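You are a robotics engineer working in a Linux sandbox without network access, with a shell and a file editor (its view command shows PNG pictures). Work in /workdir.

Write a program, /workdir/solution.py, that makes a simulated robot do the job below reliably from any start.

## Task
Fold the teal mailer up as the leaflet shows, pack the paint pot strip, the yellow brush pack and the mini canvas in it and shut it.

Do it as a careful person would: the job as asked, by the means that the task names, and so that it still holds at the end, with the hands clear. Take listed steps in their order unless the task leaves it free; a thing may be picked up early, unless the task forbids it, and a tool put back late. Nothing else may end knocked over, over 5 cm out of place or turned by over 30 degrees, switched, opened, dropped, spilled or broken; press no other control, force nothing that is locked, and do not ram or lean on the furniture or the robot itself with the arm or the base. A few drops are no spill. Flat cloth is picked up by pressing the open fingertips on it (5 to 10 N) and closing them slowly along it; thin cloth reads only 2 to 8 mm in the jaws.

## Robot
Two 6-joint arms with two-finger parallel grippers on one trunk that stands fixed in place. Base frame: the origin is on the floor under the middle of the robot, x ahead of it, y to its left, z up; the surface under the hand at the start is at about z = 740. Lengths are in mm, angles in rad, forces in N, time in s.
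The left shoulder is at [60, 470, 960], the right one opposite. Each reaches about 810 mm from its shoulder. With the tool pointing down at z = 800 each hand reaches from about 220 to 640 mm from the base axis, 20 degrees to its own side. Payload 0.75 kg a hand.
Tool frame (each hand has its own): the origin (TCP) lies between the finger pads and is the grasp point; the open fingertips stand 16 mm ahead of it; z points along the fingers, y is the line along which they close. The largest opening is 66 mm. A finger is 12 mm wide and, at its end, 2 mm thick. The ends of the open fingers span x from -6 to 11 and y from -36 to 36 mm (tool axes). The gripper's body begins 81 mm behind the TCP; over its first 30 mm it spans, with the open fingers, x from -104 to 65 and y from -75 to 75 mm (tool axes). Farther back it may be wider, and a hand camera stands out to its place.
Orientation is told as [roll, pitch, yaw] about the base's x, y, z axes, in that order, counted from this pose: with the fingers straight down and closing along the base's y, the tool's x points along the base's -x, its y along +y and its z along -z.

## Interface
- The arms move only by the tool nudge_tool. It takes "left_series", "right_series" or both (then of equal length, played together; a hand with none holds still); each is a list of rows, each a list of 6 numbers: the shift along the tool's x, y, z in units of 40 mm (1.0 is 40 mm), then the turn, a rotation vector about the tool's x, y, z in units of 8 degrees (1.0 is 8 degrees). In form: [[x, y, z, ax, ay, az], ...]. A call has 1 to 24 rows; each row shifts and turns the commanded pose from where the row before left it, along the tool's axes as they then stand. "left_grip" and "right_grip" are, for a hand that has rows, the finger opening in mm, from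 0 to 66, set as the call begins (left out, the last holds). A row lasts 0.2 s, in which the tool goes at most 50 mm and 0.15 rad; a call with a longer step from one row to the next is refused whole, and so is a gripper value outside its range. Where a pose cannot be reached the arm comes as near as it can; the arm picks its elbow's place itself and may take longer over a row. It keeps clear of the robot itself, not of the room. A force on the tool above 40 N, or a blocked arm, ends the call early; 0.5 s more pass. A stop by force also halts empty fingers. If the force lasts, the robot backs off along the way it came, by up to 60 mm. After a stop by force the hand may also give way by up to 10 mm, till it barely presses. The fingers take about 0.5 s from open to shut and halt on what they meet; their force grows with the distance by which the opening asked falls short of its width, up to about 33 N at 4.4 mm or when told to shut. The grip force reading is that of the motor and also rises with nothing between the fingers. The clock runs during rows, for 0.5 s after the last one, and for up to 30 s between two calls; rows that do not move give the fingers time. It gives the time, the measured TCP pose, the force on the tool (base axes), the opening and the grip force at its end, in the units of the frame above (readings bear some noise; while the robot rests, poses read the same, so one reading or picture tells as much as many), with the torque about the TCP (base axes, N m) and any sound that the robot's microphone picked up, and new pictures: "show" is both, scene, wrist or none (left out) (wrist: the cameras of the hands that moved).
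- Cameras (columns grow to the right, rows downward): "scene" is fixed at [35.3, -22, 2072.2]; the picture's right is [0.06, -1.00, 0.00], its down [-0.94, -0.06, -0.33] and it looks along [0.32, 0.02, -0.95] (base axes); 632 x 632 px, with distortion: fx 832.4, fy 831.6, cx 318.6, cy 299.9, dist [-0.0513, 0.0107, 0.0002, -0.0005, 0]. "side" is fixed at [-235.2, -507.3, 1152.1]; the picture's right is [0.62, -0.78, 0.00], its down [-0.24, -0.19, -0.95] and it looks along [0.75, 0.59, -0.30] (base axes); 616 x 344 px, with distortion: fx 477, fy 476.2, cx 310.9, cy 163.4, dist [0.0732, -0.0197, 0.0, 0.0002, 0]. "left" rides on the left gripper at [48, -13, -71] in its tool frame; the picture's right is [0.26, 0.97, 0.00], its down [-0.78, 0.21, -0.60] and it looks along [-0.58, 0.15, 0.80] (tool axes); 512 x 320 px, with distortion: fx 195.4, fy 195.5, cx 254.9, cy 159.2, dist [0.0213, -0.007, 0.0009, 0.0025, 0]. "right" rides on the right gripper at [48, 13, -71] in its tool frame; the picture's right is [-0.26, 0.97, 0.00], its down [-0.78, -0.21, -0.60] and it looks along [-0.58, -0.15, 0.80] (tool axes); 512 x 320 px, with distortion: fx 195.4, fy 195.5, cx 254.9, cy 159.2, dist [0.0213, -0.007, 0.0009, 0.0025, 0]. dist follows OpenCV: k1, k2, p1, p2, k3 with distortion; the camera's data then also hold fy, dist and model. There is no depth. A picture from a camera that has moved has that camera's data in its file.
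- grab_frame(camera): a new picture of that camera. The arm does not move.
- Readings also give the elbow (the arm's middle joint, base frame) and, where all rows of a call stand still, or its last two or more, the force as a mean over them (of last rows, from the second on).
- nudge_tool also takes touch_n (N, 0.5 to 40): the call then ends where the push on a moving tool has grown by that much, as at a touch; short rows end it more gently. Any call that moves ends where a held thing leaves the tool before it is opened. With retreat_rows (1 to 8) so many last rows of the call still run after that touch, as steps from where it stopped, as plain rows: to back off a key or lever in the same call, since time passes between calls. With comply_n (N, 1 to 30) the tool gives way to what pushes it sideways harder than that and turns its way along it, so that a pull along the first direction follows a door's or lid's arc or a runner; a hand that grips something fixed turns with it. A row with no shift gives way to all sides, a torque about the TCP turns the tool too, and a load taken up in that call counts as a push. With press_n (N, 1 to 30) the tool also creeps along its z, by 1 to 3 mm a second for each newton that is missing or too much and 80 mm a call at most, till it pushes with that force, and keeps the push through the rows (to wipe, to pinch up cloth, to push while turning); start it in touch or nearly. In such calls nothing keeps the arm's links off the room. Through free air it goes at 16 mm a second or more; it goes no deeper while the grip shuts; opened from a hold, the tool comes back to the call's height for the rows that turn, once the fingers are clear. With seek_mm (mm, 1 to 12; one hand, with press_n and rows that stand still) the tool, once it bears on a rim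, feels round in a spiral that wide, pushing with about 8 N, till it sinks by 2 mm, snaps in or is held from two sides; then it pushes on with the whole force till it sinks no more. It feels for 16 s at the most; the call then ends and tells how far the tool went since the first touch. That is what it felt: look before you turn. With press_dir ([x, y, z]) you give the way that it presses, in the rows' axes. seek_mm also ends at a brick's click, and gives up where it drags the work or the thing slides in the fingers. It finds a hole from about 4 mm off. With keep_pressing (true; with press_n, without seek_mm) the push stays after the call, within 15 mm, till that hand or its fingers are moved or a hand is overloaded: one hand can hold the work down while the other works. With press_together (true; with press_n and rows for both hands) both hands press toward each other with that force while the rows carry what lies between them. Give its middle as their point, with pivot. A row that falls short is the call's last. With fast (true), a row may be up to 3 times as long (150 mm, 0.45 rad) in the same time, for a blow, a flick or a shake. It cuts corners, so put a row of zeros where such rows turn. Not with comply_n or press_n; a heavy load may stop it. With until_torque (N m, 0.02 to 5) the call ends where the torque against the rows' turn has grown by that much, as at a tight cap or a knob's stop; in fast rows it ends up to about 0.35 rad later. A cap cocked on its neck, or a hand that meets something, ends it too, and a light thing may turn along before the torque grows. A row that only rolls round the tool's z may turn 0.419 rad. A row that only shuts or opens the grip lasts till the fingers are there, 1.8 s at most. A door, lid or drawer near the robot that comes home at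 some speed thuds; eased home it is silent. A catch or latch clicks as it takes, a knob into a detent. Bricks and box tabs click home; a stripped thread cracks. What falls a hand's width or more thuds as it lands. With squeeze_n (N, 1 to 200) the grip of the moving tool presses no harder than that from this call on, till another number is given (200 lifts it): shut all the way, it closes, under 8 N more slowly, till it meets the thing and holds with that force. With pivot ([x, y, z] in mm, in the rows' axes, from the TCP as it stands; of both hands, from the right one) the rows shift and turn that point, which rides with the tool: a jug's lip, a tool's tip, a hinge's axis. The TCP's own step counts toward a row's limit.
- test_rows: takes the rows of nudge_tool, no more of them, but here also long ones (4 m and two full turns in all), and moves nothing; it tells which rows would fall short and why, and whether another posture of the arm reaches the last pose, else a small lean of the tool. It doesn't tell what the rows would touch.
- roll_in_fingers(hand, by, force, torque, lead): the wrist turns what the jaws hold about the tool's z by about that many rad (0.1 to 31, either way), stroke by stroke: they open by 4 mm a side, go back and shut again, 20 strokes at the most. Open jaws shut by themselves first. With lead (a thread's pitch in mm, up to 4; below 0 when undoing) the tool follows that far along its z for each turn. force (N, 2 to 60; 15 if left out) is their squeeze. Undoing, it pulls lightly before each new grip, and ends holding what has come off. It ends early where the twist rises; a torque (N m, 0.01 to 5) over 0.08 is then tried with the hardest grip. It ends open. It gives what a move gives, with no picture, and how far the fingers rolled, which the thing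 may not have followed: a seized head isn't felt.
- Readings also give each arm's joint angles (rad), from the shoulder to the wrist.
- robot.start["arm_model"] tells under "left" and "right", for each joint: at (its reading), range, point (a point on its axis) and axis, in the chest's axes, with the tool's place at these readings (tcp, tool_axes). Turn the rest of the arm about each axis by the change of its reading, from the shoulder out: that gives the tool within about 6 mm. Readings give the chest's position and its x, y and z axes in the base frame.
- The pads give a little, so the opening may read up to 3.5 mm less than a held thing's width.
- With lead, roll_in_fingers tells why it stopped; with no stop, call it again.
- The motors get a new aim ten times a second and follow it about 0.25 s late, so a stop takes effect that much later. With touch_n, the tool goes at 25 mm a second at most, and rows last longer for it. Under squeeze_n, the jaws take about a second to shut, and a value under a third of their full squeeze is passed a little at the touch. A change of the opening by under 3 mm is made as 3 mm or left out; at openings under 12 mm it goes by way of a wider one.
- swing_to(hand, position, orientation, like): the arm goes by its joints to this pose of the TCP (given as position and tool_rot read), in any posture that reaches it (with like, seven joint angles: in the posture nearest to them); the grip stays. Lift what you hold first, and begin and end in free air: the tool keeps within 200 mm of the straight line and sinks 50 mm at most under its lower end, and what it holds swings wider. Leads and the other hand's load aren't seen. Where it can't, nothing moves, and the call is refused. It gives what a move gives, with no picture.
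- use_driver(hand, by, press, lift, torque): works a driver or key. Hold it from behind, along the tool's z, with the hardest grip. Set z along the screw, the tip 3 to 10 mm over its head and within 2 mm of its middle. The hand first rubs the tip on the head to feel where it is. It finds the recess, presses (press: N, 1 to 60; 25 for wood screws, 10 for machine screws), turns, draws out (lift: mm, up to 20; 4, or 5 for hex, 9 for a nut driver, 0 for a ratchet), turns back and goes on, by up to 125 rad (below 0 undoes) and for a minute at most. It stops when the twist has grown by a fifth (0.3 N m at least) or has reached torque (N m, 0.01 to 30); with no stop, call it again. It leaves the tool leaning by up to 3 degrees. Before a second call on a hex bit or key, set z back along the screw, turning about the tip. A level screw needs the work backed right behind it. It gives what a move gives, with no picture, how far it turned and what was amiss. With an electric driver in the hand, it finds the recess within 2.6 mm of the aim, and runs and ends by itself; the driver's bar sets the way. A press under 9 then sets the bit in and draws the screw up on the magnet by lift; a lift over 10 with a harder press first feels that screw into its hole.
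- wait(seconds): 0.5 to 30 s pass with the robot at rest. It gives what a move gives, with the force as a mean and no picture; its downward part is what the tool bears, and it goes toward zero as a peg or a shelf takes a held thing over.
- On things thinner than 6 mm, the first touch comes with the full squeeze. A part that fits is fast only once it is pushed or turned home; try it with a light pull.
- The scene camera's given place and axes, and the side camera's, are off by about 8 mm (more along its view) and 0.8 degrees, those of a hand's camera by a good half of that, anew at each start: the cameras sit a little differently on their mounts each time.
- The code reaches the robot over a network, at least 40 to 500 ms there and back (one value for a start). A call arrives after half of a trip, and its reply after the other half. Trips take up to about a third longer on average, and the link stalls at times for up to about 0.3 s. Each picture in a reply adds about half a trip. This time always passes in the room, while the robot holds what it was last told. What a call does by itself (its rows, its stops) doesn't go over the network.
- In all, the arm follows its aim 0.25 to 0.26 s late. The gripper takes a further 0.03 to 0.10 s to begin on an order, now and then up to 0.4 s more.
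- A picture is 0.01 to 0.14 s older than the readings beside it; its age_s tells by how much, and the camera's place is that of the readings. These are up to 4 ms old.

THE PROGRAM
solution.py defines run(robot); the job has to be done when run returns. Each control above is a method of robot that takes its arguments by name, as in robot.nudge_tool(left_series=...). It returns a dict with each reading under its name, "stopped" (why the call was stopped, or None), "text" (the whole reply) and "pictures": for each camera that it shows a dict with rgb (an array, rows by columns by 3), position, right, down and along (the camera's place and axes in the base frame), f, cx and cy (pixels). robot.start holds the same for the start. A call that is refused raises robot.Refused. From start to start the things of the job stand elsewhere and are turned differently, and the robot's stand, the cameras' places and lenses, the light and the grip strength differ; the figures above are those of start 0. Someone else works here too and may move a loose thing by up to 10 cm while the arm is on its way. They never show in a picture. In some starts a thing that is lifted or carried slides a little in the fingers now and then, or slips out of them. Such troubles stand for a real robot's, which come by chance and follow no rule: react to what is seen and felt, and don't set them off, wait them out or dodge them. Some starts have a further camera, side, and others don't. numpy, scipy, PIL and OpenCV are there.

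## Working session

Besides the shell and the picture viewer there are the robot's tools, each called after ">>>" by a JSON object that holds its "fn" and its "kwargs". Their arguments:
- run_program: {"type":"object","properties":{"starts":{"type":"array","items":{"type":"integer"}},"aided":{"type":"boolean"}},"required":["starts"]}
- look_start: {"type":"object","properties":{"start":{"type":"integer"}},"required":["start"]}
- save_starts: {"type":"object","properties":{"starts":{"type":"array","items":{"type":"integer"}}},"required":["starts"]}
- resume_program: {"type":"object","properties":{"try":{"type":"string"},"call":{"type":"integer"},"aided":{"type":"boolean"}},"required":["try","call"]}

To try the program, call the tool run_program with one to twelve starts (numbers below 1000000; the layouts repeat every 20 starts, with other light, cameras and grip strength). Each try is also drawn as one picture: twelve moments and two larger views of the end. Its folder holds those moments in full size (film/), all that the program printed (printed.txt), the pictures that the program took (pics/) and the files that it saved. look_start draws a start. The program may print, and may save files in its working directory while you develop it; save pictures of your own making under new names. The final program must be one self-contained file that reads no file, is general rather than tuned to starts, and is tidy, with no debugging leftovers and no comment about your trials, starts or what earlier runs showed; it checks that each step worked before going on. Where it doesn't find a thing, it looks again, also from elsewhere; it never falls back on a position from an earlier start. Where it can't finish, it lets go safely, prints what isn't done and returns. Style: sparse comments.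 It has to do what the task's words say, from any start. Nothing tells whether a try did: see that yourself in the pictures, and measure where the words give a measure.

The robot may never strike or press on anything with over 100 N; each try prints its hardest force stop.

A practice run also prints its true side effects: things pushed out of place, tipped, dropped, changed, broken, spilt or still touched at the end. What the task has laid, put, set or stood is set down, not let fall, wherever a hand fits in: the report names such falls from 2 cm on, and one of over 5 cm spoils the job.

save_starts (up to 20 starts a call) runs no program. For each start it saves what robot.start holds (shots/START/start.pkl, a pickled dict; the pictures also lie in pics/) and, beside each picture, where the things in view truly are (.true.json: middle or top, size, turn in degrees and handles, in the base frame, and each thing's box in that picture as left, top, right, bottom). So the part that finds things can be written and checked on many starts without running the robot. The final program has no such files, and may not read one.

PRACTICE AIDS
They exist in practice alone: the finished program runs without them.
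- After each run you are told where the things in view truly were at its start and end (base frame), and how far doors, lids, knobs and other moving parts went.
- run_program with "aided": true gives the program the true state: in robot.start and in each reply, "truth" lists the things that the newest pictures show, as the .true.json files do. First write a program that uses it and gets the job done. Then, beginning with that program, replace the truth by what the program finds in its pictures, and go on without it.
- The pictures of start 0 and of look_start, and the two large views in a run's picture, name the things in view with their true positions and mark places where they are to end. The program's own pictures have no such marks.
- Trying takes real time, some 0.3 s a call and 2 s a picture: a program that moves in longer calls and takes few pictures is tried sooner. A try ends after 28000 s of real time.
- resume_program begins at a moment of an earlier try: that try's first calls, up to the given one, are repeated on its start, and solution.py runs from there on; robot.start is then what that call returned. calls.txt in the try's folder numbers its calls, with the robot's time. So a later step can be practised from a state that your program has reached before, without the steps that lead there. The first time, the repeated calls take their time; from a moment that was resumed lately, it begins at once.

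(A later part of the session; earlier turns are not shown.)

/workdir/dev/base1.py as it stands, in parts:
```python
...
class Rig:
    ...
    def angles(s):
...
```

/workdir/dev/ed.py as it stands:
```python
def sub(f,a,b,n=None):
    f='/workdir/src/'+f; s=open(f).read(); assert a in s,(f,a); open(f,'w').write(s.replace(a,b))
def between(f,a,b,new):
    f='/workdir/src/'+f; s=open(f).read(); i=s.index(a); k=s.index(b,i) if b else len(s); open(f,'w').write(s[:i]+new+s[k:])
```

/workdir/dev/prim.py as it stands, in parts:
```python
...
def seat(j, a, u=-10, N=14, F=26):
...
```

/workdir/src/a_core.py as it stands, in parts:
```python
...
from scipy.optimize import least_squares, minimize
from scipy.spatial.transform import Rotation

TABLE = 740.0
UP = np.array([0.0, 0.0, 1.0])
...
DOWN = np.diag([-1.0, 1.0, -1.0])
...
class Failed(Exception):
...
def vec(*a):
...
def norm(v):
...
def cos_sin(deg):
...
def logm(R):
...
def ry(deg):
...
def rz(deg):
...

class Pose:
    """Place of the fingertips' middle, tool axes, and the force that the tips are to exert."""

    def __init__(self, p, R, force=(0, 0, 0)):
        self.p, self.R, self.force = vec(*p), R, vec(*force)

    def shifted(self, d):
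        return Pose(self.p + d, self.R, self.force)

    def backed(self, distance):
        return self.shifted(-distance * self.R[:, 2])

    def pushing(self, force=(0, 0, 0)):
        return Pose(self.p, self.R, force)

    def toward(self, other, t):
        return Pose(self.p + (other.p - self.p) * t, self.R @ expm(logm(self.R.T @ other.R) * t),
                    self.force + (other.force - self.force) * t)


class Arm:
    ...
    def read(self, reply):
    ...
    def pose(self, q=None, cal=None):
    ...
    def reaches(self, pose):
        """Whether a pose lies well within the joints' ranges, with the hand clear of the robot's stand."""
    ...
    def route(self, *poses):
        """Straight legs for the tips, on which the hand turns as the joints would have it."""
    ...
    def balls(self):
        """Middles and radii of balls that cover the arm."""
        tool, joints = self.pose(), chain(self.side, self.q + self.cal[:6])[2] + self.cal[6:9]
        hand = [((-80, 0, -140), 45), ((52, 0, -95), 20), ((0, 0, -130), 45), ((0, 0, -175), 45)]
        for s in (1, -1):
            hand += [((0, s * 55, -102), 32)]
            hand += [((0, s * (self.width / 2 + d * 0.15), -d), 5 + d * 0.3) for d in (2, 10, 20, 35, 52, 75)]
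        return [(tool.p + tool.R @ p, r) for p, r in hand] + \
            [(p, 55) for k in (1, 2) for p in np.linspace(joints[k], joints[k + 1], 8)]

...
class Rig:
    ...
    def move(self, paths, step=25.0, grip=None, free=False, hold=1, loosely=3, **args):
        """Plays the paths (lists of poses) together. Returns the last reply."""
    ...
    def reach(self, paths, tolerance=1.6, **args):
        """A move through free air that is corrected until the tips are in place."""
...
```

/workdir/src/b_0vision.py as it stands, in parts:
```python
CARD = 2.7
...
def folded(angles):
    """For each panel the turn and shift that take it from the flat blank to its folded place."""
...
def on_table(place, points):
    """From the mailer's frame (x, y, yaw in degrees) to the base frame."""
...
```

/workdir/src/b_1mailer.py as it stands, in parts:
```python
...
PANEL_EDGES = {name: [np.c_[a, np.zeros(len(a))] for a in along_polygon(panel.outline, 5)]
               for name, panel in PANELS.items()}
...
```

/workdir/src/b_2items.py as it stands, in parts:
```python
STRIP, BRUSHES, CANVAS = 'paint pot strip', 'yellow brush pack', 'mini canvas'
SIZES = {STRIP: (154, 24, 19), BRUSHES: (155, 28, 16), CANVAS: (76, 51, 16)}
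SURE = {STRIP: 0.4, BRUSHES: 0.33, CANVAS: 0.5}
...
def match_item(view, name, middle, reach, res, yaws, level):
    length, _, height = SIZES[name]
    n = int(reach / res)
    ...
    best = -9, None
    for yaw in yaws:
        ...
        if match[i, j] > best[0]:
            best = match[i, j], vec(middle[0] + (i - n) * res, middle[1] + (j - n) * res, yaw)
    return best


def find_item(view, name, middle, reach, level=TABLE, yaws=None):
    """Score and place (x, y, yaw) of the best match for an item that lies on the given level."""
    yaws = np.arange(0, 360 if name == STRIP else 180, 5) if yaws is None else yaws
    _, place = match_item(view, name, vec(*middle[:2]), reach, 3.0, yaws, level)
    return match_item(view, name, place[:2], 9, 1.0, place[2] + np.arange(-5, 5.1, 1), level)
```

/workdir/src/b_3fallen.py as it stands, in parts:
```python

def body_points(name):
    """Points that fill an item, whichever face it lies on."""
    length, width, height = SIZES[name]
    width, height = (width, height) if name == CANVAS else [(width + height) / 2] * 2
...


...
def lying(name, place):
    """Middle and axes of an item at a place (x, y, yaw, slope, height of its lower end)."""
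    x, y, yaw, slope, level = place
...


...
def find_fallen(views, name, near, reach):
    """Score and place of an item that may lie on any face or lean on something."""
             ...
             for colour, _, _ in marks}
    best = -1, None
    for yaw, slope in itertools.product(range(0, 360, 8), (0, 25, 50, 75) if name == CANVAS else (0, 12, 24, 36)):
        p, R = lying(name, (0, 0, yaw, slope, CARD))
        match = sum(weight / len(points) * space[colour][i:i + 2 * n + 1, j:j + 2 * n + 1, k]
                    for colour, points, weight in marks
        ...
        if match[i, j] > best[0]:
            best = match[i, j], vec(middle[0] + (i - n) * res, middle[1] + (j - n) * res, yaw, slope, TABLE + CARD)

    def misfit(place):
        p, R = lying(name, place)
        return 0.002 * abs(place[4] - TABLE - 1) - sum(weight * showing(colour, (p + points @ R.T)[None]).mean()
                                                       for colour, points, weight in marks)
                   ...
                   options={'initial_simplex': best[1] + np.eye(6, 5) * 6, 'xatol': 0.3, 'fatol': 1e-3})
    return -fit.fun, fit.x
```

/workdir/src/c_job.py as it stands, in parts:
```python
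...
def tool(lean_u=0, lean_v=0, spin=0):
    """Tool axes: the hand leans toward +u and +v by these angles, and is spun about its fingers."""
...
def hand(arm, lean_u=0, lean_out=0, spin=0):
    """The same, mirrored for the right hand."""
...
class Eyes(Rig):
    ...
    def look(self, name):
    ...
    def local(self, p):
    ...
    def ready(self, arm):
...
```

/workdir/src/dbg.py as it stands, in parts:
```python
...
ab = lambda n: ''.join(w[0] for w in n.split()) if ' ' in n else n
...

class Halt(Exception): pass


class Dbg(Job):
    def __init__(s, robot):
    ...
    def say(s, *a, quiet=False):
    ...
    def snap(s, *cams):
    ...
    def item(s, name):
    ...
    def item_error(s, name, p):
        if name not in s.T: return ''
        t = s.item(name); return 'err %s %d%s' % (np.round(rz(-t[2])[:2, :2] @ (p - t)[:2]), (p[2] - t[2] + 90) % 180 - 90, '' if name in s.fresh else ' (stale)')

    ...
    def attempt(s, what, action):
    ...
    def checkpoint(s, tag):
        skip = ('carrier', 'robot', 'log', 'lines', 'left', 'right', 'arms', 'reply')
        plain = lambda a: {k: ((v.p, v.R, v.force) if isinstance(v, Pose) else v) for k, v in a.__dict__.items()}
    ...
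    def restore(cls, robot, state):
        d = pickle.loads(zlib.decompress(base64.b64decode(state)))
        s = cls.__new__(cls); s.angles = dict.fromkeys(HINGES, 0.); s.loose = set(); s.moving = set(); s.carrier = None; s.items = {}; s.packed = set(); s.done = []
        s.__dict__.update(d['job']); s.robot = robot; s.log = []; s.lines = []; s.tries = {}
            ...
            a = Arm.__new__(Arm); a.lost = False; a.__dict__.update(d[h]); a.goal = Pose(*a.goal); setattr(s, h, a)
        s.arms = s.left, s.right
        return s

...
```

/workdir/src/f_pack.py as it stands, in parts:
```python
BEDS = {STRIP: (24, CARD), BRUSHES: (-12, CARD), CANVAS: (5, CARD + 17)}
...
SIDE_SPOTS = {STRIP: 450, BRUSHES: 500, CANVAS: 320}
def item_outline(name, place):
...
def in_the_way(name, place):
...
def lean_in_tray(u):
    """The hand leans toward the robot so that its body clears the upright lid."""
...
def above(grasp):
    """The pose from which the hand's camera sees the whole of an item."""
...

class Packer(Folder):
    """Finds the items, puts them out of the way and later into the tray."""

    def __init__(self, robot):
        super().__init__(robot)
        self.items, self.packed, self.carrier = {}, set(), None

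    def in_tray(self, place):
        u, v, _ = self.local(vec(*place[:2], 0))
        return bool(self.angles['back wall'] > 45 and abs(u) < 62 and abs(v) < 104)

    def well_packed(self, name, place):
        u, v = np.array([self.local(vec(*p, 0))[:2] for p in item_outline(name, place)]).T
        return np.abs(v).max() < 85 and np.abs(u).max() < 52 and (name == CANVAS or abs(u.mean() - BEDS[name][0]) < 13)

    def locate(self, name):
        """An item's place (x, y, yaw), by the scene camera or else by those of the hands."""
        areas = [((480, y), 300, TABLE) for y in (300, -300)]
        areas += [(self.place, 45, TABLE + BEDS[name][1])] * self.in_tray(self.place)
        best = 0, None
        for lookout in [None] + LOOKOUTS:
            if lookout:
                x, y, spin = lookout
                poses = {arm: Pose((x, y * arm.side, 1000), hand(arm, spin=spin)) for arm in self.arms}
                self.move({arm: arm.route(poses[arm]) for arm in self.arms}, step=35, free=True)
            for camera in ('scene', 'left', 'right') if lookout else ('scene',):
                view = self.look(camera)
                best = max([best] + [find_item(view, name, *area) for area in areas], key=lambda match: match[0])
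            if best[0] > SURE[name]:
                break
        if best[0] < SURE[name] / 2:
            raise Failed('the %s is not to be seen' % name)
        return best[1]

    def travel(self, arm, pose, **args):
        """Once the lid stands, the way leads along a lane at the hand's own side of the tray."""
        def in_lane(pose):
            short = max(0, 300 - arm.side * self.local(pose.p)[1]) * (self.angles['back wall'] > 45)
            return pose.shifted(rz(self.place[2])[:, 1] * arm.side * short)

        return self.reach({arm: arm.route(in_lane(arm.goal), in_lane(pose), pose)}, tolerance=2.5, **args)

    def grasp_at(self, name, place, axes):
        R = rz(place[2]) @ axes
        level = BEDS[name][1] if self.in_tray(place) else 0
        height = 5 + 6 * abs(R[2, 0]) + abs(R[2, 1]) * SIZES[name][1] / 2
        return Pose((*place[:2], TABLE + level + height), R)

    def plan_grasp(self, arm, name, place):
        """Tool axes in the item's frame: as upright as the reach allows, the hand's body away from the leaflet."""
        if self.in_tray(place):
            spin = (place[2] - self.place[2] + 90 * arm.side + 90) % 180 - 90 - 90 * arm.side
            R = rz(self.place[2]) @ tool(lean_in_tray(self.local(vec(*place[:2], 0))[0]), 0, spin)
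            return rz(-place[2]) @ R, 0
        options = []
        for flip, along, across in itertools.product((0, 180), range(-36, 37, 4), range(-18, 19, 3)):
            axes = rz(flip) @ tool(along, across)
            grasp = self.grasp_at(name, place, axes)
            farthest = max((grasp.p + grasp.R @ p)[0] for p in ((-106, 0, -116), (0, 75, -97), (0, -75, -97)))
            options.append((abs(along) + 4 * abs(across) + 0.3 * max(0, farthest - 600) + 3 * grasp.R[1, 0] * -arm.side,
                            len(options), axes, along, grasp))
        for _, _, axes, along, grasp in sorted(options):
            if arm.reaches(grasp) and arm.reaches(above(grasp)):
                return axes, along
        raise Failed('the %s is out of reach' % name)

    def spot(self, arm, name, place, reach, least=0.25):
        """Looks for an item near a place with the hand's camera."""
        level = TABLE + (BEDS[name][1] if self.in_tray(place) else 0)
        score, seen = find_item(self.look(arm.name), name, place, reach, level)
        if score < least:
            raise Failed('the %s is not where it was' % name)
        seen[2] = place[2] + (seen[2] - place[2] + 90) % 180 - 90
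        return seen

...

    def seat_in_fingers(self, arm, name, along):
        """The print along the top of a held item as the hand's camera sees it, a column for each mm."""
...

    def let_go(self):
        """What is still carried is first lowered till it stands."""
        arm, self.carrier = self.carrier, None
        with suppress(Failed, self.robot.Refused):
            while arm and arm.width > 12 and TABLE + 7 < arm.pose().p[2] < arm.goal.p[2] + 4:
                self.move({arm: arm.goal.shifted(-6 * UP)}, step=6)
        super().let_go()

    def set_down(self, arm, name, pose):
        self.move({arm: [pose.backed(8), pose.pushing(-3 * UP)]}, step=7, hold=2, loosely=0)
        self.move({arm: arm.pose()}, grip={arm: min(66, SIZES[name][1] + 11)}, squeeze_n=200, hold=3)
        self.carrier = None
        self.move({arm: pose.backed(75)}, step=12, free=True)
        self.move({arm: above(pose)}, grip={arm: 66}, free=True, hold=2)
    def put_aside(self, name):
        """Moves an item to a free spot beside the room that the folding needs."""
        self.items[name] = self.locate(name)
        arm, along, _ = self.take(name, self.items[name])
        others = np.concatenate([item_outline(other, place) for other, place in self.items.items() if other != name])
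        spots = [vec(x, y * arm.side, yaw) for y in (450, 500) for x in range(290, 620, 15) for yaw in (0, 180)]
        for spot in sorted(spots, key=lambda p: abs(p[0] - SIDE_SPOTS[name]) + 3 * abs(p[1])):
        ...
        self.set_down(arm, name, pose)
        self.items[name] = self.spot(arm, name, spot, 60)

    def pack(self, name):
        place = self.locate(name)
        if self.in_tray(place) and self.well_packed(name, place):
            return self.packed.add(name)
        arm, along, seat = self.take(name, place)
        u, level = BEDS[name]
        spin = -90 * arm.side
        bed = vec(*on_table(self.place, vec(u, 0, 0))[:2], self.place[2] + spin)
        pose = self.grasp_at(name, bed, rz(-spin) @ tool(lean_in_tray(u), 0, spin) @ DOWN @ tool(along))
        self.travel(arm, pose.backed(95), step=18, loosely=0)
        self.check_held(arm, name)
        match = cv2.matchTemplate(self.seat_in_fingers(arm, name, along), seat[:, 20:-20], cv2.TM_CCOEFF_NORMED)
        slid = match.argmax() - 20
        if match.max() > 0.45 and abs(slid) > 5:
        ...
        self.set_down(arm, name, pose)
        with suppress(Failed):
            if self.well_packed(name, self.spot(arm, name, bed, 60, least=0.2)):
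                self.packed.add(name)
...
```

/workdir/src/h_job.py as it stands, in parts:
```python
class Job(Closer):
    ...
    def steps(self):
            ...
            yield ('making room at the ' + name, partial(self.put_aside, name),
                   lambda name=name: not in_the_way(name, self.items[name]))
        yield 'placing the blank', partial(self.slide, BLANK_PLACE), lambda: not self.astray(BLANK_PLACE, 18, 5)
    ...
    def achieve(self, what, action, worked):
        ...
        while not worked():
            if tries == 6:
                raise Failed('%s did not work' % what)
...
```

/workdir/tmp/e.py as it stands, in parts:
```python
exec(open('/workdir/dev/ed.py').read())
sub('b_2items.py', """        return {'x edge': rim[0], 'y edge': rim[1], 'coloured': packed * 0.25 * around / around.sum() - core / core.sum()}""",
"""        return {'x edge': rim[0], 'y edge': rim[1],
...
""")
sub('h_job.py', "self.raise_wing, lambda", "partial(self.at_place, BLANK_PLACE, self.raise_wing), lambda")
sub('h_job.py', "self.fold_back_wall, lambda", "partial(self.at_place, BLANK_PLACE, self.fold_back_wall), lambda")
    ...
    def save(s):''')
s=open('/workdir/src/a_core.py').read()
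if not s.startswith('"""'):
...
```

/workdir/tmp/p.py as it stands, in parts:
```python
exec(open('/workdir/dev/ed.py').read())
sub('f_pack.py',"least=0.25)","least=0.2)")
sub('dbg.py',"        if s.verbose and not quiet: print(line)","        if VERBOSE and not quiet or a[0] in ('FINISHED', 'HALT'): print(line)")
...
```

View /workdir/tmp/v.png

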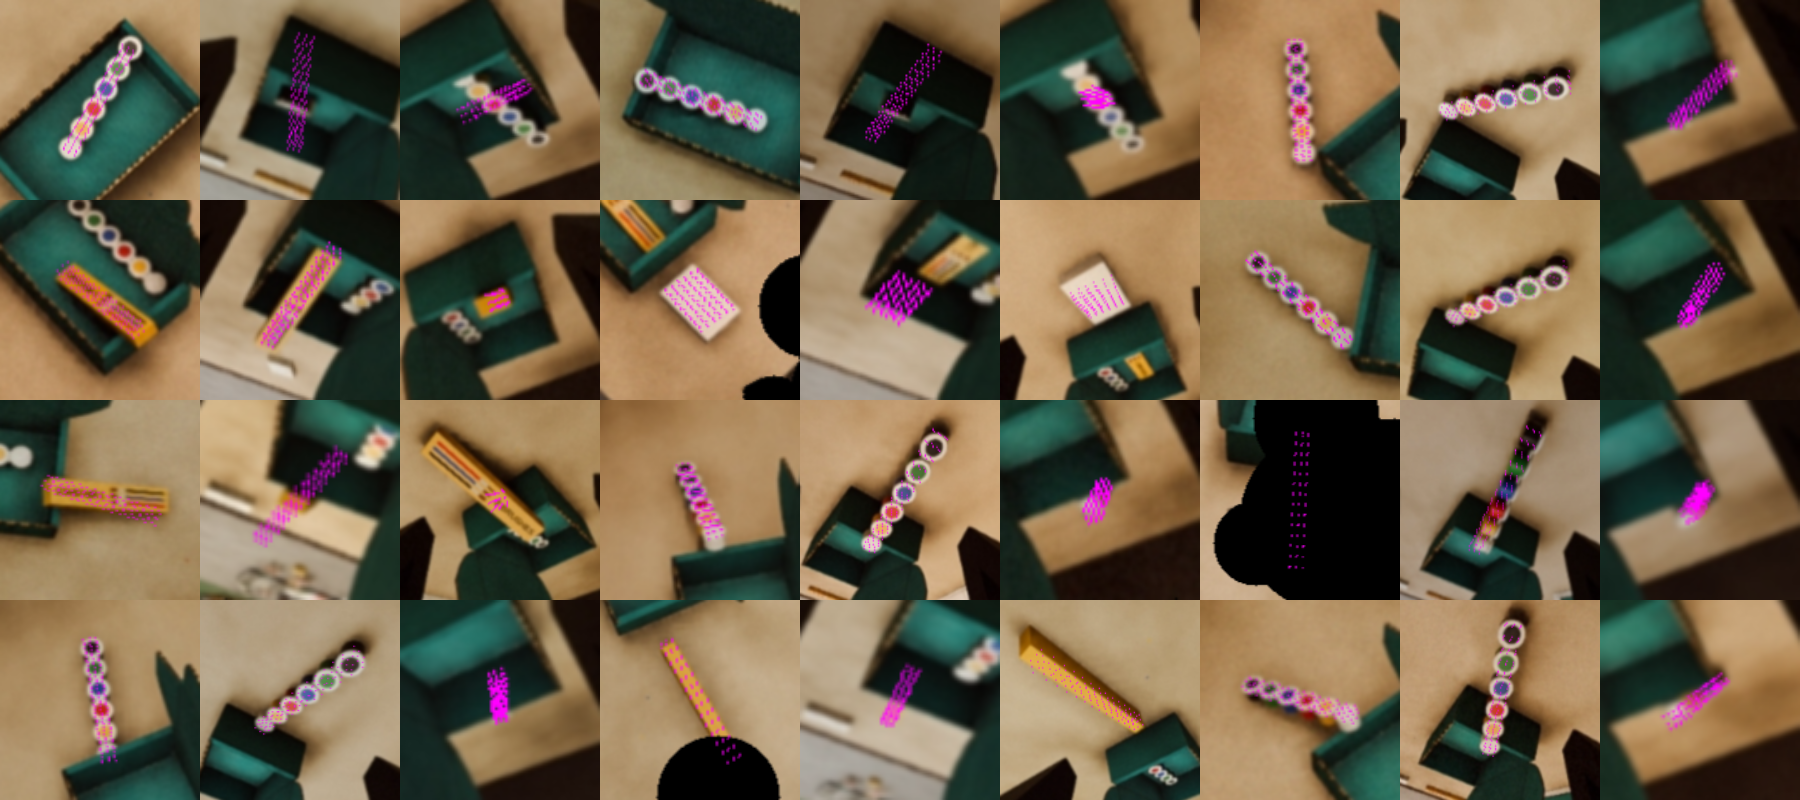

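```bash
cd /workdir; python3 - <<'E'
exec(open('dev/ed.py').read())
# hand model as a function of its own
sub('a_core.py','''class Pose:
''','''def hand_balls(opening):
    """Middles (tool axes, from the fingertips) and radii of balls that cover a hand."""
    balls = [((-80, 0, -140), 45), ((52, 0, -95), 20), ((0, 0, -130), 45), ((0, 0, -175), 45)]
    for s in (1, -1):
        balls += [((0, s * 55, -102), 32)]
        balls += [((0, s * (opening / 2 + d * 0.15), -d), 5 + d * 0.3) for d in (2, 10, 20, 35, 52, 75)]
    return balls


class Pose:
''')
between('a_core.py',"        hand = [((-80, 0, -140)","            [(p, 55)","        return [(tool.p + tool.R @ p, r) for p, r in hand_balls(self.width)] + \\\n")
sub('a_core.py','from scipy.spatial.transform','from scipy.spatial import KDTree\nfrom scipy.spatial.transform')
sub('b_2items.py','vec(middle[0] + (i - n) * res, middle[1] + (j - n) * res, yaw)','vec(middle[0] + (i - n) * res, middle[1] + (j - n) * res, yaw, 0, level)')
between('b_2items.py','def find_item','    _, place =','''def find_item(view, name, middle, reach, level=TABLE):
    """Score and place (x, y, yaw, slope, level) of the best match for an item that lies flat, face up."""
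    yaws = np.arange(0, 360 if name == STRIP else 180, 5)
''')
sub('b_3fallen.py','''    """Middle and axes of an item at a place (x, y, yaw, slope, height of its lower end)."""''','''    """Middle and axes of an item whose lower end rests on the level of its place."""''')
sub('b_3fallen.py','''    return -fit.fun, fit.x
''','''    place = fit.x
    place[3] *= abs(place[3]) > 6
    place[4] = place[4] if place[4] > TABLE + 9 else TABLE + CARD / 2
    return -fit.fun, place
''')

between('f_pack.py','class Packer','        areas = [((480','''class Packer(Folder):
    """Finds the items, puts them out of the way and later into the tray. After trouble with an item it counts
    as upset: it may then lie on any face or lean on something."""

    def __init__(self, robot):
        super().__init__(robot)
        self.items, self.packed, self.upset, self.dropped = {}, set(), set(), set()
        self.handling = self.carrier = None

    def tray_stands(self):
        return bool(self.angles['back wall'] > 45)

    def in_tray(self, place, margin=0):
        u, v, _ = self.local(vec(*place[:2], 0))
        return self.tray_stands() and bool(abs(u) < 62 + margin and abs(v) < 104 + margin)

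    def well_packed(self, name, place):
        u, v = np.array([self.local(vec(*p, 0))[:2] for p in item_outline(name, place)]).T
        bedded = abs(place[3]) < 28 if name == CANVAS else abs(place[3]) < 10 and abs(u.mean() - BEDS[name][0]) < 13
        return bedded and np.abs(v).max() < 85 and np.abs(u).max() < 52

    def locate(self, name):
        """An item's place, by the scene camera or else by those of the hands."""
        if name in self.upset:
            views = [self.look(camera) for camera in ('scene', 'left', 'right')]
            score, place = find_fallen(views, name, self.items[name], 170)
            if score > FAINT:
                return place
''')
sub('f_pack.py',"* self.in_tray(self.place)","* self.tray_stands()")
between('f_pack.py','    def travel','    def seat_in_fingers','''    def travel(self, arm, pose, **args):
        """Once the lid stands, a longer way leads along a lane at the hand's own side of the tray."""
        def in_lane(pose):
            return pose.shifted(rz(self.place[2])[:, 1] * arm.side * max(0, 300 - arm.side * self.local(pose.p)[1]))

        nearby = norm(pose.p - arm.goal.p) < 80 and norm(logm(arm.goal.R.T @ pose.R)) < 0.6
        lane = [in_lane(arm.goal), in_lane(pose)] if self.tray_stands() and not nearby else []
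        return self.reach({arm: arm.route(*lane, pose)}, tolerance=2.5, **args)

    def grasp_at(self, name, place, axes):
        x, y, yaw, slope, level = place
        length, width, _ = SIZES[name]
        R = rz(yaw) @ ry(np.clip(slope, -30, 30)) @ axes
        height = abs(cos_sin(slope)[1]) * length / 2 + 5 + 6 * abs(R[2, 0]) + abs(R[2, 1]) * width / 2
        return Pose((x, y, level + height), R)

    def crowding(self, opening):
        """A function that tells how deep a hand would reach into the raised panels."""
        points = np.concatenate([np.linspace(edges[0], edges[0].mean(0), 7).reshape(-1, 3) @ R.T + t
                                 for name, (R, t) in folded(self.angles).items() for edges in [PANEL_EDGES[name]]])
        panels = KDTree(on_table(self.place, points[points[:, 2] > 15]))
        middles, radii = map(np.array, zip(*hand_balls(opening)))
        return lambda pose: max(0, np.max(radii - panels.query(pose.p + middles @ pose.R.T)[0]))

    def plan_grasp(self, arm, name, place):
        """Tool axes in the item's frame: as upright as the reach allows, the hand clear of mailer and leaflet."""
        crowding, options = self.crowding(SIZES[name][1] + 13), []
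        for flip, along, across in itertools.product((0, 180), range(-36, 37, 4), range(-33, 34, 3)):
            axes = rz(flip) @ tool(along, across)
            grasp = self.grasp_at(name, place, axes)
            farthest = max((grasp.p + grasp.R @ p)[0] for p in ((-106, 0, -116), (0, 75, -97), (0, -75, -97)))
            cost = abs(along) + 4 * abs(across) + 0.3 * max(0, farthest - 600) + 3 * grasp.R[1, 0] * -arm.side
            cost += 8 * max(crowding(grasp), crowding(above(grasp)))
            options.append((cost, len(options), axes, along, grasp))
        for _, _, axes, along, grasp in sorted(options):
            if arm.reaches(grasp) and arm.reaches(above(grasp)):
                return axes, along
        raise Failed('the %s is out of reach' % name)

    def spot(self, arm, name, place, reach, least=0.25):
        """Looks for an item near a place with the hand's camera, from two sides if it is upset."""
        view, guess, score = self.look(arm.name), place, 0
        if name in self.upset:
            self.move({arm: arm.goal.shifted((-50, 0, 10))}, free=True, hold=2)
            score, guess = find_fallen([view, self.look(arm.name)], name, place, reach)
        if score < FAINT:
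            score, seen = find_item(view, name, place, reach, place[4])
            if score < least:
                raise Failed('the %s is not where it was' % name)
        else:
            score, seen = find_item(view, name, guess, 9, guess[4])
            seen = seen if score > SURE[name] and not guess[3] else guess
        flips = round((seen[2] - place[2]) / 180)
        seen[2:4] = seen[2] - 180 * flips, seen[3] * (-1) ** flips
        self.items[name] = seen
        return seen

    def take(self, name, place):
        """Picks an item up. Returns the arm, its lean along the item, and how the item sits in the fingers."""
        own = self.in_tray(place) and not place[3]
        arm = self.left if (name == STRIP if own else self.local(vec(*place[:2], 0))[1] > 0) else self.right
        width, height = SIZES[name][1:]
        self.dropped.discard(name)
        for _ in range(4):
            axes, along = self.plan_grasp(arm, name, place)
            self.travel(arm, above(self.grasp_at(name, place, axes)), grip={arm: 66})
            before, place = place, self.spot(arm, name, place, 132)
            if norm(place - before) > 20:
                continue
            grasp, tight = self.grasp_at(name, place, axes), self.in_tray(place, 60)
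            if name in self.upset:
                self.move({arm: grasp.backed(80)}, free=True)
            self.reach({arm: grasp.backed(height + 12)}, grip={arm: min(66, width + 22 if tight else 66)})
            if name in self.upset:
                break
            before, place = place, self.spot(arm, name, place, 132, least=0.12)
            if norm(place - before) < 12:
                break
            self.move({arm: above(grasp)}, free=True)
        else:
            raise Failed('the %s does not lie still' % name)
        self.move({arm: arm.goal}, grip={arm: min(66, width + (13 if tight else 20))})
        self.move({arm: grasp}, step=6)
        if arm.pose().p[2] > grasp.p[2] + 5:
            raise Failed('the fingers do not get down around the %s' % name)
        self.move({arm: arm.goal}, grip={arm: 0}, squeeze_n=12 if name == CANVAS else 20, hold=6)
        self.check_held(arm, name)
        seat, self.carrier = self.seat_in_fingers(arm, name, along), arm
        self.move({arm: grasp.backed(90 if self.in_tray(place, 130) else 34)}, step=12, free=True, loosely=0)
        self.check_held(arm, name)
        return arm, along, seat

    def check_held(self, arm, name):
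        if not 11 < arm.width < SIZES[name][1] + 4:
            raise Failed('the %s is not between the fingers' % name)

''')
between('f_pack.py','    def let_go','        with suppress(Failed, self.robot.Refused)','''    def let_go(self):
        """What is still carried is first lowered till it stands."""
        name, arm, self.handling, self.carrier = self.handling, self.carrier, None, None
        if name:
            self.upset.add(name)
        if arm:
            self.dropped.add(name)
            self.items[name][:2] = arm.pose().p[:2]
''')
sub('f_pack.py','arm.width > 12','arm.width > 11')
sub('f_pack.py','''        self.items[name] = self.locate(name)
        arm, along, _ =''','''        self.handling = name
        self.items[name] = self.locate(name)
        arm, along, _ =''')
sub('f_pack.py',"        spots = [vec(x, y * arm.side, yaw) for y in (450, 500) for x in range(290, 620, 15) for yaw in (0, 180)]","        spots = [vec(x, y * arm.side, yaw, 0, TABLE)\n                 for y in (450, 500) for x in range(290, 620, 15) for yaw in (0, 180)]")
between('f_pack.py','        self.items[name] = self.spot(arm, name, spot, 60)','        arm, along, seat =','''        self.spot(arm, name, spot, 60)
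        self.handling = None

    def pack(self, name):
        """Lays an item in its bed. One that has fallen into it is taken up and laid down properly."""
        self.handling = name
        place = self.items[name] = self.locate(name)
        if name in self.dropped or not self.well_packed(name, place):
            self.lay_in_tray(name, place)
        else:
            self.packed.add(name)
        self.handling = None

    def lay_in_tray(self, name, place):
''')
sub('f_pack.py','self.place[2] + spin)','self.place[2] + spin, 0, TABLE + level)')
sub('f_pack.py','''        self.carrier = None
        self.move({arm: pose.backed(75)}''','''        self.carrier, self.items[name][:2] = None, pose.p[:2]
        self.move({arm: pose.backed(75)}''')
between('f_pack.py','        with suppress(Failed):\n            if self.well_packed',None,'''        if not self.well_packed(name, self.spot(arm, name, bed, 60, least=0.2)):
            raise Failed('the %s does not lie in its place' % name)
        self.packed.add(name)
        self.travel(arm, self.ready(arm))
''')
sub('b_3fallen.py','\n\ndef body_points','\n\nFAINT = 0.2\n\n\ndef body_points')
sub('h_job.py','lambda name=name: not in_the_way(name, self.items[name])','lambda name=name: name not in self.dropped and not in_the_way(name, self.items[name])')
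sub('h_job.py','tries == 6','tries == 8')
E
sed -n 1,8p src/b_1mailer.py; sed -n 142,146p src/b_0vision.py; grep -n "find_item\|in_tray\|\.items\b" src/[cdegh]_*.py; python3 -c "
import scipy; print(scipy.__version__)
from scipy.spatial import KDTree; import numpy as np
print(KDTree(np.zeros((0,3))).query(np.ones((2,3))))"; cat dev/dry2.py | head -50
```

```text
HINGES = [name for name, panel in PANELS.items() if panel.parent]
PANEL_EDGES = {name: [np.c_[a, np.zeros(len(a))] for a in along_polygon(panel.outline, 5)]
               for name, panel in PANELS.items()}


def faces(view, place, angles):
def on_table(place, points):
    """From the mailer's frame (x, y, yaw in degrees) to the base frame."""
    return vec(place[0], place[1], TABLE) + points @ rz(place[2]).T


src/c_job.py:142:                   for name, (low, high) in RANGES.items() if name in self.moving]
src/e_fold.py:46:            for arm, path in paths.items():
src/e_fold.py:49:        self.move({arm: path[1:] for arm, path in paths.items()}, step=10)
src/h_job.py:13:                   lambda name=name: name not in self.dropped and not in_the_way(name, self.items[name]))
src/h_job.py:68:        self.items = {name: self.locate(name) for name in SIZES}
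1.16.1
(array([inf, inf]), array([0, 0]))
import sys
src=open('/workdir/dev/dry.py').read().split('for st in eval')[0]
exec(src)
from collections import Counter
from multiprocessing import Pool
why=['']
_solve=Arm.solve
def solve(s,pose,near=None):
    q=_solve(s,pose,near)
    if q is None:
        near=s.q if near is None else near; q2=inverse(s.side,pose.p-pose.R@TIP-s.cal[6:9],pose.R,near+s.cal[:6])
        why[0]='far' if q2 is None else 'J%s'%(np.nonzero((q2-s.cal[:6]<Q_MIN)|(q2-s.cal[:6]>Q_MAX))[0]+1)
    return q
Arm.solve=solve
TILT=[]
_near=Arm.nearest
def nearest(s,pose,near):
    p,q=_near(s,pose,near)
    if p is not pose: TILT.append((np.degrees(norm(logm(pose.R.T@p.R))),why[0]))
    return p,q
Arm.nearest=nearest
def one(seed):
    rng=np.random.default_rng(seed); j=Dry(seed%20,False); fails=[]
    j.call=lambda name,**k:(setattr(j,'n',j.n+1),[setattr(a,'q',j.trace[a][-1][1]) for a in j.arms if j.trace[a]],[j.trace.__setitem__(a,[]) for a in j.arms],[setattr(a,'width',k.get(a.name+'_grip',a.width)) for a in j.arms],{'stopped':None,'text':'','pictures':{}})[-1]
    C=np.load('/workdir/tmp/cals.npy')
    for k,a in enumerate(j.arms): a.cal=C[:,k].mean(0)+1.2*rng.normal(size=15)*C[:,k].std(0); a.restart(a.q)
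    j.calibrate(); j.items={n:j.locate(n) for n in SIZES}
    for what,action,worked in j.steps():
        if what.startswith('making') and worked(): continue
        if what not in('placing the blank',) and not what.startswith('making'):
            early=what in('raising the wing','the back wall','placing the blank again')
            j.place=(BLANK_PLACE+rng.uniform(-1,1,3)*(14,14,5 if 'again' not in what else 12)) if early else BOX_PLACE+rng.uniform(-1,1,3)*(eval(sys.argv[2]))+(6,0,0)
        p=j.place.copy()
        try: action(); j.survey()
        except Failed as e:
            tb=[(f.name,f.lineno) for f in traceback.extract_tb(e.__traceback__)][1:-1]; fails.append((what,why[0] if 'a pose' in str(e) else str(e),([t for t in tb if t[0] not in('move','reach','route','travel','sweep')])[-1],np.round(p).astype(int).tolist()))
            for a in j.arms: a.q=UPRIGHT; j.swing(a,j.ready(a))
        if TILT: fails.append((what,'tilt %s %d'%(max(TILT)[1],max(TILT)[0]//4*4),('',1),np.round(p).astype(int).tolist())); TILT.clear()
        worked()
    return fails
R=sum(Pool(2).map(one,range(int(sys.argv[1]))),[])
L=open('/workdir/solution.py').read().split('\n')
for k,n in Counter(r[:3] for r in R).most_common(): print(n,k,[r[3] for r in R if r[:3]==k][:4],'\n     ',L[k[2][1]-1].strip()[:110])
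```

```bash
cd /workdir; python3 - <<'E'
exec(open('dev/ed.py').read())
sub('b_3fallen.py','FAINT = 0.2','SURE_FALLEN = {STRIP: 0.25, BRUSHES: 0.4, CANVAS: 0.5}')
sub('b_3fallen.py','''    best = -1, None
    for yaw, slope in itertools.product(range(0, 360, 8), (0, 25, 50, 75) if name == CANVAS else (0, 12, 24, 36)):
        p, R = lying(name, (0, 0, yaw, slope, CARD))
''','''    rests = [(0, 20)] + [(slope, CARD) for slope in range(0, 80 if name == CANVAS else 40, 12)]
    best = -1, None
    for yaw, (slope, level) in itertools.product(range(0, 360, 8), rests):
        p, R = lying(name, (0, 0, yaw, slope, level))
''')
sub('b_3fallen.py','yaw, slope, TABLE + CARD)','yaw, slope, TABLE + level)')
sub('b_3fallen.py','0.002 * abs','0.001 * abs')
between('f_pack.py','    """Finds the items, puts','    def __init__','''    """Finds the items, puts them out of the way and later into the tray.

    An item is upset if it may lie on any face or lean on something, and dropped until it is taken up again.
    """

''')
sub('f_pack.py','self.handling = self.carrier = None','self.carried = None')
sub('f_pack.py','''            if score > FAINT:
                return place''','''            if score > SURE_FALLEN[name] / 2:
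                return place''')
sub('f_pack.py','''            raise Failed('the %s is not to be seen' % name)''','''            self.upset.add(name)
            raise Failed('the %s is not to be seen' % name)''')
between('f_pack.py','    def spot','    def check_held','''    def spot(self, arm, name, place, reach, least=0.25):
        """Looks for an item near a place with the hand's camera, from two sides if it is upset."""
        view, home, score = self.look(arm.name), arm.goal, 0
        if name in self.upset:
            self.move({arm: home.shifted((-50, 0, 10))}, free=True, hold=2)
            score, seen = find_fallen([view, self.look(arm.name)], name, place, reach)
            self.move({arm: home}, free=True)
        if score > SURE_FALLEN[name]:
            score, flat = find_item(view, name, seen, 9, seen[4])
            seen = flat if score > SURE[name] and not seen[3] else seen
        else:
            score, seen = find_item(view, name, place, reach, place[4])
            if score < least:
                self.upset ^= {name}
                raise Failed('the %s is not where it was' % name)
        flips = round((seen[2] - place[2]) / 180)
        seen[2:4] = seen[2] - 180 * flips, seen[3] * (-1) ** flips
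        self.items[name] = seen
        return seen

    def approach(self, name):
        """Brings a hand just over an item. Returns the arm, the grasp and its lean along the item."""
        place = self.items[name] = self.locate(name)
        bedded = self.in_tray(place) and not place[3]
        arm = self.left if (name == STRIP if bedded else place[1] > self.place[1]) else self.right
        width, height = SIZES[name][1:]
        for _ in range(4):
            axes, along = self.plan_grasp(arm, name, place)
            self.travel(arm, above(self.grasp_at(name, place, axes)), grip={arm: 66})
            before, place = place, self.spot(arm, name, place, 132)
            if norm(place - before) > 20:
                continue
            grasp = self.grasp_at(name, place, axes)
            opening = min(66, width + 22) if self.in_tray(place, 60) else 66
            self.reach({arm: grasp.backed(height + 12)}, grip={arm: opening})
            before, place = place, place if name in self.upset else self.spot(arm, name, place, 132, least=0.12)
            if norm(place - before) < 12:
                return arm, grasp, along
            self.move({arm: above(grasp)}, free=True)
        raise Failed('the %s does not lie still' % name)

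    def take(self, arm, name, grasp, along):
        """Picks an item up and returns how it sits in the fingers."""
        place = self.items[name]
        self.dropped.discard(name)
        self.move({arm: arm.goal}, grip={arm: min(66, SIZES[name][1] + (13 if self.in_tray(place, 60) else 20))})
        self.move({arm: grasp}, step=6)
        if arm.pose().p[2] > grasp.p[2] + 5:
            raise Failed('the fingers do not get down around the %s' % name)
        self.move({arm: arm.goal}, grip={arm: 0}, squeeze_n=12 if name == CANVAS else 20, hold=6)
        self.check_held(arm, name)
        seat, self.carried = self.seat_in_fingers(arm, name, along), (arm, name)
        self.move({arm: grasp.backed(90 if self.in_tray(place, 130) else 34)}, step=12, free=True, loosely=0)
        self.check_held(arm, name)
        return seat

''')
between('f_pack.py','    def let_go',None,'''    def let_go(self):
        """What is still carried is first lowered till it stands."""
        if self.carried:
            (arm, name), self.carried = self.carried, None
            self.items[name][:2] = arm.pose().p[:2]
            self.upset.add(name)
            self.dropped.add(name)
            with suppress(Failed, self.robot.Refused):
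                while arm.width > 11 and TABLE + 7 < arm.pose().p[2] < arm.goal.p[2] + 4:
                    self.move({arm: arm.goal.shifted(-6 * UP)}, step=6)
        super().let_go()

    def set_down(self, arm, name, pose):
        self.move({arm: [pose.backed(8), pose.pushing(-3 * UP)]}, step=7, hold=2, loosely=0)
        self.move({arm: arm.pose()}, grip={arm: min(66, SIZES[name][1] + 11)}, squeeze_n=200, hold=3)
        self.carried, self.items[name][:2] = None, pose.p[:2]
        self.move({arm: pose.backed(75)}, step=12, free=True)
        self.move({arm: above(pose)}, grip={arm: 66}, free=True, hold=2)

    def put_aside(self, name):
        """Moves an item to a free spot beside the room that the folding needs."""
        arm, grasp, along = self.approach(name)
        self.take(arm, name, grasp, along)
        others = np.concatenate([item_outline(other, place) for other, place in self.items.items() if other != name])
        spots = [vec(x, y * arm.side, yaw, 0, TABLE)
                 for y in (450, 500) for x in range(290, 620, 15) for yaw in (0, 180)]
        for spot in sorted(spots, key=lambda p: abs(p[0] - SIDE_SPOTS[name]) + 3 * abs(p[1])):
            pose = self.grasp_at(name, spot, tool(along))
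            gap = np.linalg.norm(item_outline(name, spot)[:, None] - others, axis=2).min()
            if gap > 32 and not in_the_way(name, spot) and arm.reaches(pose) and arm.reaches(above(pose)):
                break
        else:
            raise Failed('there is no room for the %s' % name)
        self.travel(arm, pose.shifted(30 * UP), step=18, loosely=0)
        self.check_held(arm, name)
        self.set_down(arm, name, pose)
        self.spot(arm, name, spot, 60)

    def lay_in_tray(self, arm, name, along, seat):
        u, level = BEDS[name]
        spin = -90 * arm.side
        bed = vec(*on_table(self.place, vec(u, 0, 0))[:2], self.place[2] + spin, 0, TABLE + level)
        pose = self.grasp_at(name, bed, rz(-spin) @ tool(lean_in_tray(u), 0, spin) @ DOWN @ tool(along))
        self.travel(arm, pose.backed(95), step=18, loosely=0)
        self.check_held(arm, name)
        match = cv2.matchTemplate(self.seat_in_fingers(arm, name, along), seat[:, 20:-20], cv2.TM_CCOEFF_NORMED)
        slid = match.argmax() - 20
        if match.max() > 0.45 and abs(slid) > 5:
            pose = pose.shifted(-slid * (pose.R @ tool(along).T)[:, 0])
        self.reach({arm: pose.backed(70)}, loosely=0)
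        self.set_down(arm, name, pose)
        self.spot(arm, name, bed, 60, least=0.2)

    def pack(self, name):
        """An item that has fallen into the tray is also taken up and laid down properly."""
        arm, grasp, along = self.approach(name)
        if name in self.dropped or not self.well_packed(name, self.items[name]):
            self.lay_in_tray(arm, name, along, self.take(arm, name, grasp, along))
        else:
            self.move({arm: grasp.backed(90)}, free=True)
        (self.packed if self.well_packed(name, self.items[name]) else self.upset).add(name)
        self.travel(arm, self.ready(arm))
''')
sub('f_pack.py','''        points = np.concatenate([np.linspace(edges[0], edges[0].mean(0), 7).reshape(-1, 3) @ R.T + t
                                 for name, (R, t) in folded(self.angles).items() for edges in [PANEL_EDGES[name]]])
''','''        filled = lambda rim: np.linspace(rim, rim.mean(0), 7).reshape(-1, 3)
        points = np.concatenate([filled(PANEL_EDGES[name][0]) @ R.T + t for name, (R, t) in folded(self.angles).items()])
''')
# debug hooks
sub('dbg.py',"t = s.item(name); return 'err %s %d%s' % (np.round(rz(-t[2])[:2, :2] @ (p - t)[:2]), (p[2] - t[2] + 90) % 180 - 90, '' if name in s.fresh else ' (stale)')",
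 "t = s.item(name); return 'err %s %d z%d tilt %d sc %.2f%s' % (np.round(rz(-t[2])[:2, :2] @ (p[:3] - t)[:2]), (p[2] - t[2] + 90) % 180 - 90, lying(name, p)[0][2] - s.T[name]['centre'][2], s.T[name]['tilt'], SC[0], '' if name in s.fresh else ' (stale)')")
sub('dbg.py',"class Halt(Exception): pass","""class Halt(Exception): pass
SC = [0]; _ff = find_fallen
def find_fallen(*a):
    r = _ff(*a); SC[0] = r[0]; return r""")
sub('dbg.py',"skip = ('carrier',","skip = ('carried',")
sub('dbg.py',"s.carrier = None;","s.carried = None; s.upset = set(); s.dropped = set();")
sub('dbg.py',"        s.arms = s.left, s.right\n        return s","        s.arms = s.left, s.right; s.items = {k: p if len(p) == 5 else np.r_[p, 0, TABLE] for k, p in s.items.items()}\n        return s")
E
cat > dev/drop.py <<'E'
MAX_TRIES = 30
import random
_travel, _lay, _achieve = Dbg.travel, Dbg.lay_in_tray, Dbg.achieve
DROPS = 3
def fall(s, arm, name, pose, v):
    s.move({arm: pose}, step=14, grip={arm: min(66, SIZES[name][1] + 8)}, hold=3)
    s.move({arm: pose.backed(45)}, step=14)
    s.move({arm: arm.goal}, grip={arm: 0}, hold=2)
    s.snap('scene', 'left', 'right')
    p = s.item(name); t = s.T[name]
    s.say('DROP', ab(name), int(v), 'lies', np.round(s.local(vec(*p[:2], 0))[:2]), 'yaw', int((p[2] - s.place[2]) % 180 - 90), 'z', t['centre'][2] - 740, 'tilt', t['tilt'], '' if name in s.fresh else 'stale')
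    raise Failed('test drop')
def travel(s, arm, pose, **args):
    s.count = getattr(s, 'count', {})
    if s.carried and s.tray_stands():
        name = s.carried[1]; k = s.count[name] = s.count.get(name, 0) + 1
        if k <= DROPS:
            rnd = random.Random(int(s.left.cal[0] * 1e6) + sum(s.count.values()))
            v = rnd.choice([rnd.uniform(10, 130), rnd.uniform(10, 130), 0, rnd.uniform(130, 230)])
            out = rz(s.place[2])[:, 1] * arm.side
            _travel(s, arm, pose.shifted(out * (v + 30 * (v > 0))), **args)
            fall(s, arm, name, pose.shifted(out * (v - 10 * (v > 0))), v)
    return _travel(s, arm, pose, **args)
def achieve(s, what, action, worked):
    last = None; tries = 0
    while not worked():
        now = dict(getattr(s, 'count', {}))
        tries = tries + 1 if now == last or max([0] + [c for n, c in now.items() if n in what]) > DROPS else 0; last = now
        if tries == 5: raise Failed('%s did not work' % what)
        s.attempt(what, action)
    s.done.append(what); s.moving.clear()
Dbg.travel, Dbg.achieve = travel, achieve
def quiet(*a): pass
_print = print
def print(*a):
    if not str(a[0]).startswith('Trouble'): _print(*a)
E
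grep -E "right side wall" runs/087_start3{0,3}/lines.txt | grep -v ">" | cut -c1-80; grep -E "^[0-9]+ right side wall" runs/087_start*/lines.txt | cut -c1-50
```

```text
runs/087_start30/lines.txt:413 right side wall [419   5   0] err[0 1 0] row=90/8
runs/087_start33/lines.txt:424 right side wall [428   8  -2] err[ 1 -1  0] row=9
runs/087_start30/lines.txt:413 right side wall [41
runs/087_start31/lines.txt:383 right side wall [41
runs/087_start32/lines.txt:395 right side wall [41
runs/087_start33/lines.txt:424 right side wall [42
runs/087_start35/lines.txt:409 right side wall [42
runs/087_start36/lines.txt:381 right side wall [41
runs/087_start37/lines.txt:406 right side wall [41
runs/087_start38/lines.txt:411 right side wall [41
```

```bash
cd /workdir; dev/mk drop 087_start30:413 'DROPS = 2'
```

```text
(no output)
```

>>> {"fn": "resume_program", "kwargs": {"try": "087_start30", "call": 413, "aided": true}}

```text
start 30: the program ran to its end; ended at 1465 s after 443 calls; force stops 0; side effects: kit paints was dropped, not set down; kit brushes was dropped, not set down; kit canvas was dropped, not set down; paint pot strip was let fall 9 cm into its place; yellow brush pack was let fall 9 cm into its place; mini canvas was let fall 6 cm into its place; picture: runs/088_start30/film.png
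truly, at the start (base frame, mm): teal mailer middle [286.0, 10.0, 741.0], turned -92.0 degrees; paint pot strip middle [467.0, 305.0, 749.0], turned 61.0 degrees; teal mailer inside top [290.0, 10.0, 743.0], turned -92.0 degrees; yellow brush pack middle [518.0, -186.0, 748.0], turned -9.0 degrees; mini canvas middle [357.0, -305.0, 748.0], turned -34.0 degrees; teal mailer right back ear middle [371.0, -120.0, 741.0], turned to 0.0 degrees (shut 90.0, open 0.0); teal mailer right inner wall middle [279.0, -188.0, 741.0], turned to 0.0 degrees (shut 90.0, open 0.0); teal mailer right wall top middle [280.0, -156.0, 741.0], turned to 0.0 degrees (shut 90.0, open 0.0); teal mailer right outer wall middle [281.0, -123.0, 741.0], turned to 0.0 degrees (shut 90.0, open 0.0); teal mailer right lid wing middle [463.0, -110.0, 741.0], turned to 0.0 degrees (shut 90.0, open 0.0); teal mailer left back ear middle [380.0, 134.0, 741.0], turned to 0.0 degrees (shut 90.0, open 0.0); teal mailer left outer wall middle [291.0, 143.0, 741.0], turned to 0.0 degrees (shut 90.0, open 0.0); teal mailer left wall top middle [292.0, 176.0, 741.0], turned to 0.0 degrees (shut 90.0, open 0.0); teal mailer left inner wall middle [293.0, 208.0, 741.0], turned to 0.0 degrees (shut 90.0, open 0.0); teal mailer right front ear middle [192.0, -114.0, 741.0], turned to -0.0 degrees (shut 90.0, open 0.0); teal mailer back wall middle [377.0, 7.0, 741.0], turned to -0.0 degrees (shut 90.0, open 0.0)
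truly, at the end (base frame, mm): teal mailer middle [386.0, 5.0, 741.0], turned -82.0 degrees; paint pot strip middle [414.0, 13.0, 755.0], turned 99.0 degrees; teal mailer inside top [390.0, 6.0, 743.0], turned -82.0 degrees; yellow brush pack middle [374.0, 6.0, 751.0], turned -82.0 degrees; mini canvas middle [376.0, -75.0, 793.0], turned -85.0 degrees; teal mailer left lid wing middle [427.0, 126.0, 862.0], turned to 2.7 degrees (shut 90.0, open 0.0); teal mailer left wall top middle [371.0, 104.0, 801.0], turned to 80.8 degrees (shut 90.0, open 0.0); teal mailer right lid wing middle [462.0, -99.0, 862.0], turned to -1.4 degrees (shut 90.0, open 0.0); teal mailer right wall top middle [400.0, -94.0, 801.0], turned to 81.5 degrees (shut 90.0, open 0.0); teal mailer left outer wall middle [371.0, 107.0, 771.0], turned to 89.6 degrees (shut 90.0, open 0.0); teal mailer right front ear middle [366.0, -99.0, 770.0], turned to 89.5 degrees (shut 90.0, open 0.0); teal mailer left front ear middle [337.0, 99.0, 770.0], turned to 89.5 degrees (shut 90.0, open 0.0); teal mailer left inner wall middle [372.0, 100.0, 773.0], turned to 98.4 degrees (shut 90.0, open 0.0); teal mailer left back ear middle [405.0, 109.0, 770.0], turned to 89.6 degrees (shut 90.0, open 0.0); teal mailer right outer wall middle [401.0, -97.0, 771.0], turned to 89.6 degrees (shut 90.0, open 0.0); teal mailer right inner wall middle [400.0, -90.0, 772.0], turned to 97.8 degrees (shut 90.0, open 0.0)
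truly, parts that move: teal mailer right back ear turns from 90 (shut) to 0 (open) degrees: 0 at the start, -76.7 to 150.3 on the way, 89.5 at the end; teal mailer right inner wall turns from 90 (shut) to 0 (open) degrees: 0 at the start, 0 to 110.9 on the way, 97.8 at the end; teal mailer right wall top turns from 90 (shut) to 0 (open) degrees: 0 at the start, -0.2 to 99.7 on the way, 81.5 at the end; teal mailer right outer wall turns from 90 (shut) to 0 (open) degrees: 0 at the start, 0 to 90.4 on the way, 89.6 at the end; teal mailer right lid wing turns from 90 (shut) to 0 (open) degrees: 0 at the start, -1.5 to 0.2 on the way, -1.4 at the end; teal mailer left back ear turns from 90 (shut) to 0 (open) degrees: 0 at the start, -76.7 to 150.4 on the way, 89.6 at the end; teal mailer left outer wall turns from 90 (shut) to 0 (open) degrees: 0 at the start, 0 to 90.4 on the way, 89.6 at the end; teal mailer left wall top turns from 90 (shut) to 0 (open) degrees: 0 at the start, -0.2 to 99.6 on the way, 80.8 at the end
856 HALT packing the mini canvas did not work
```

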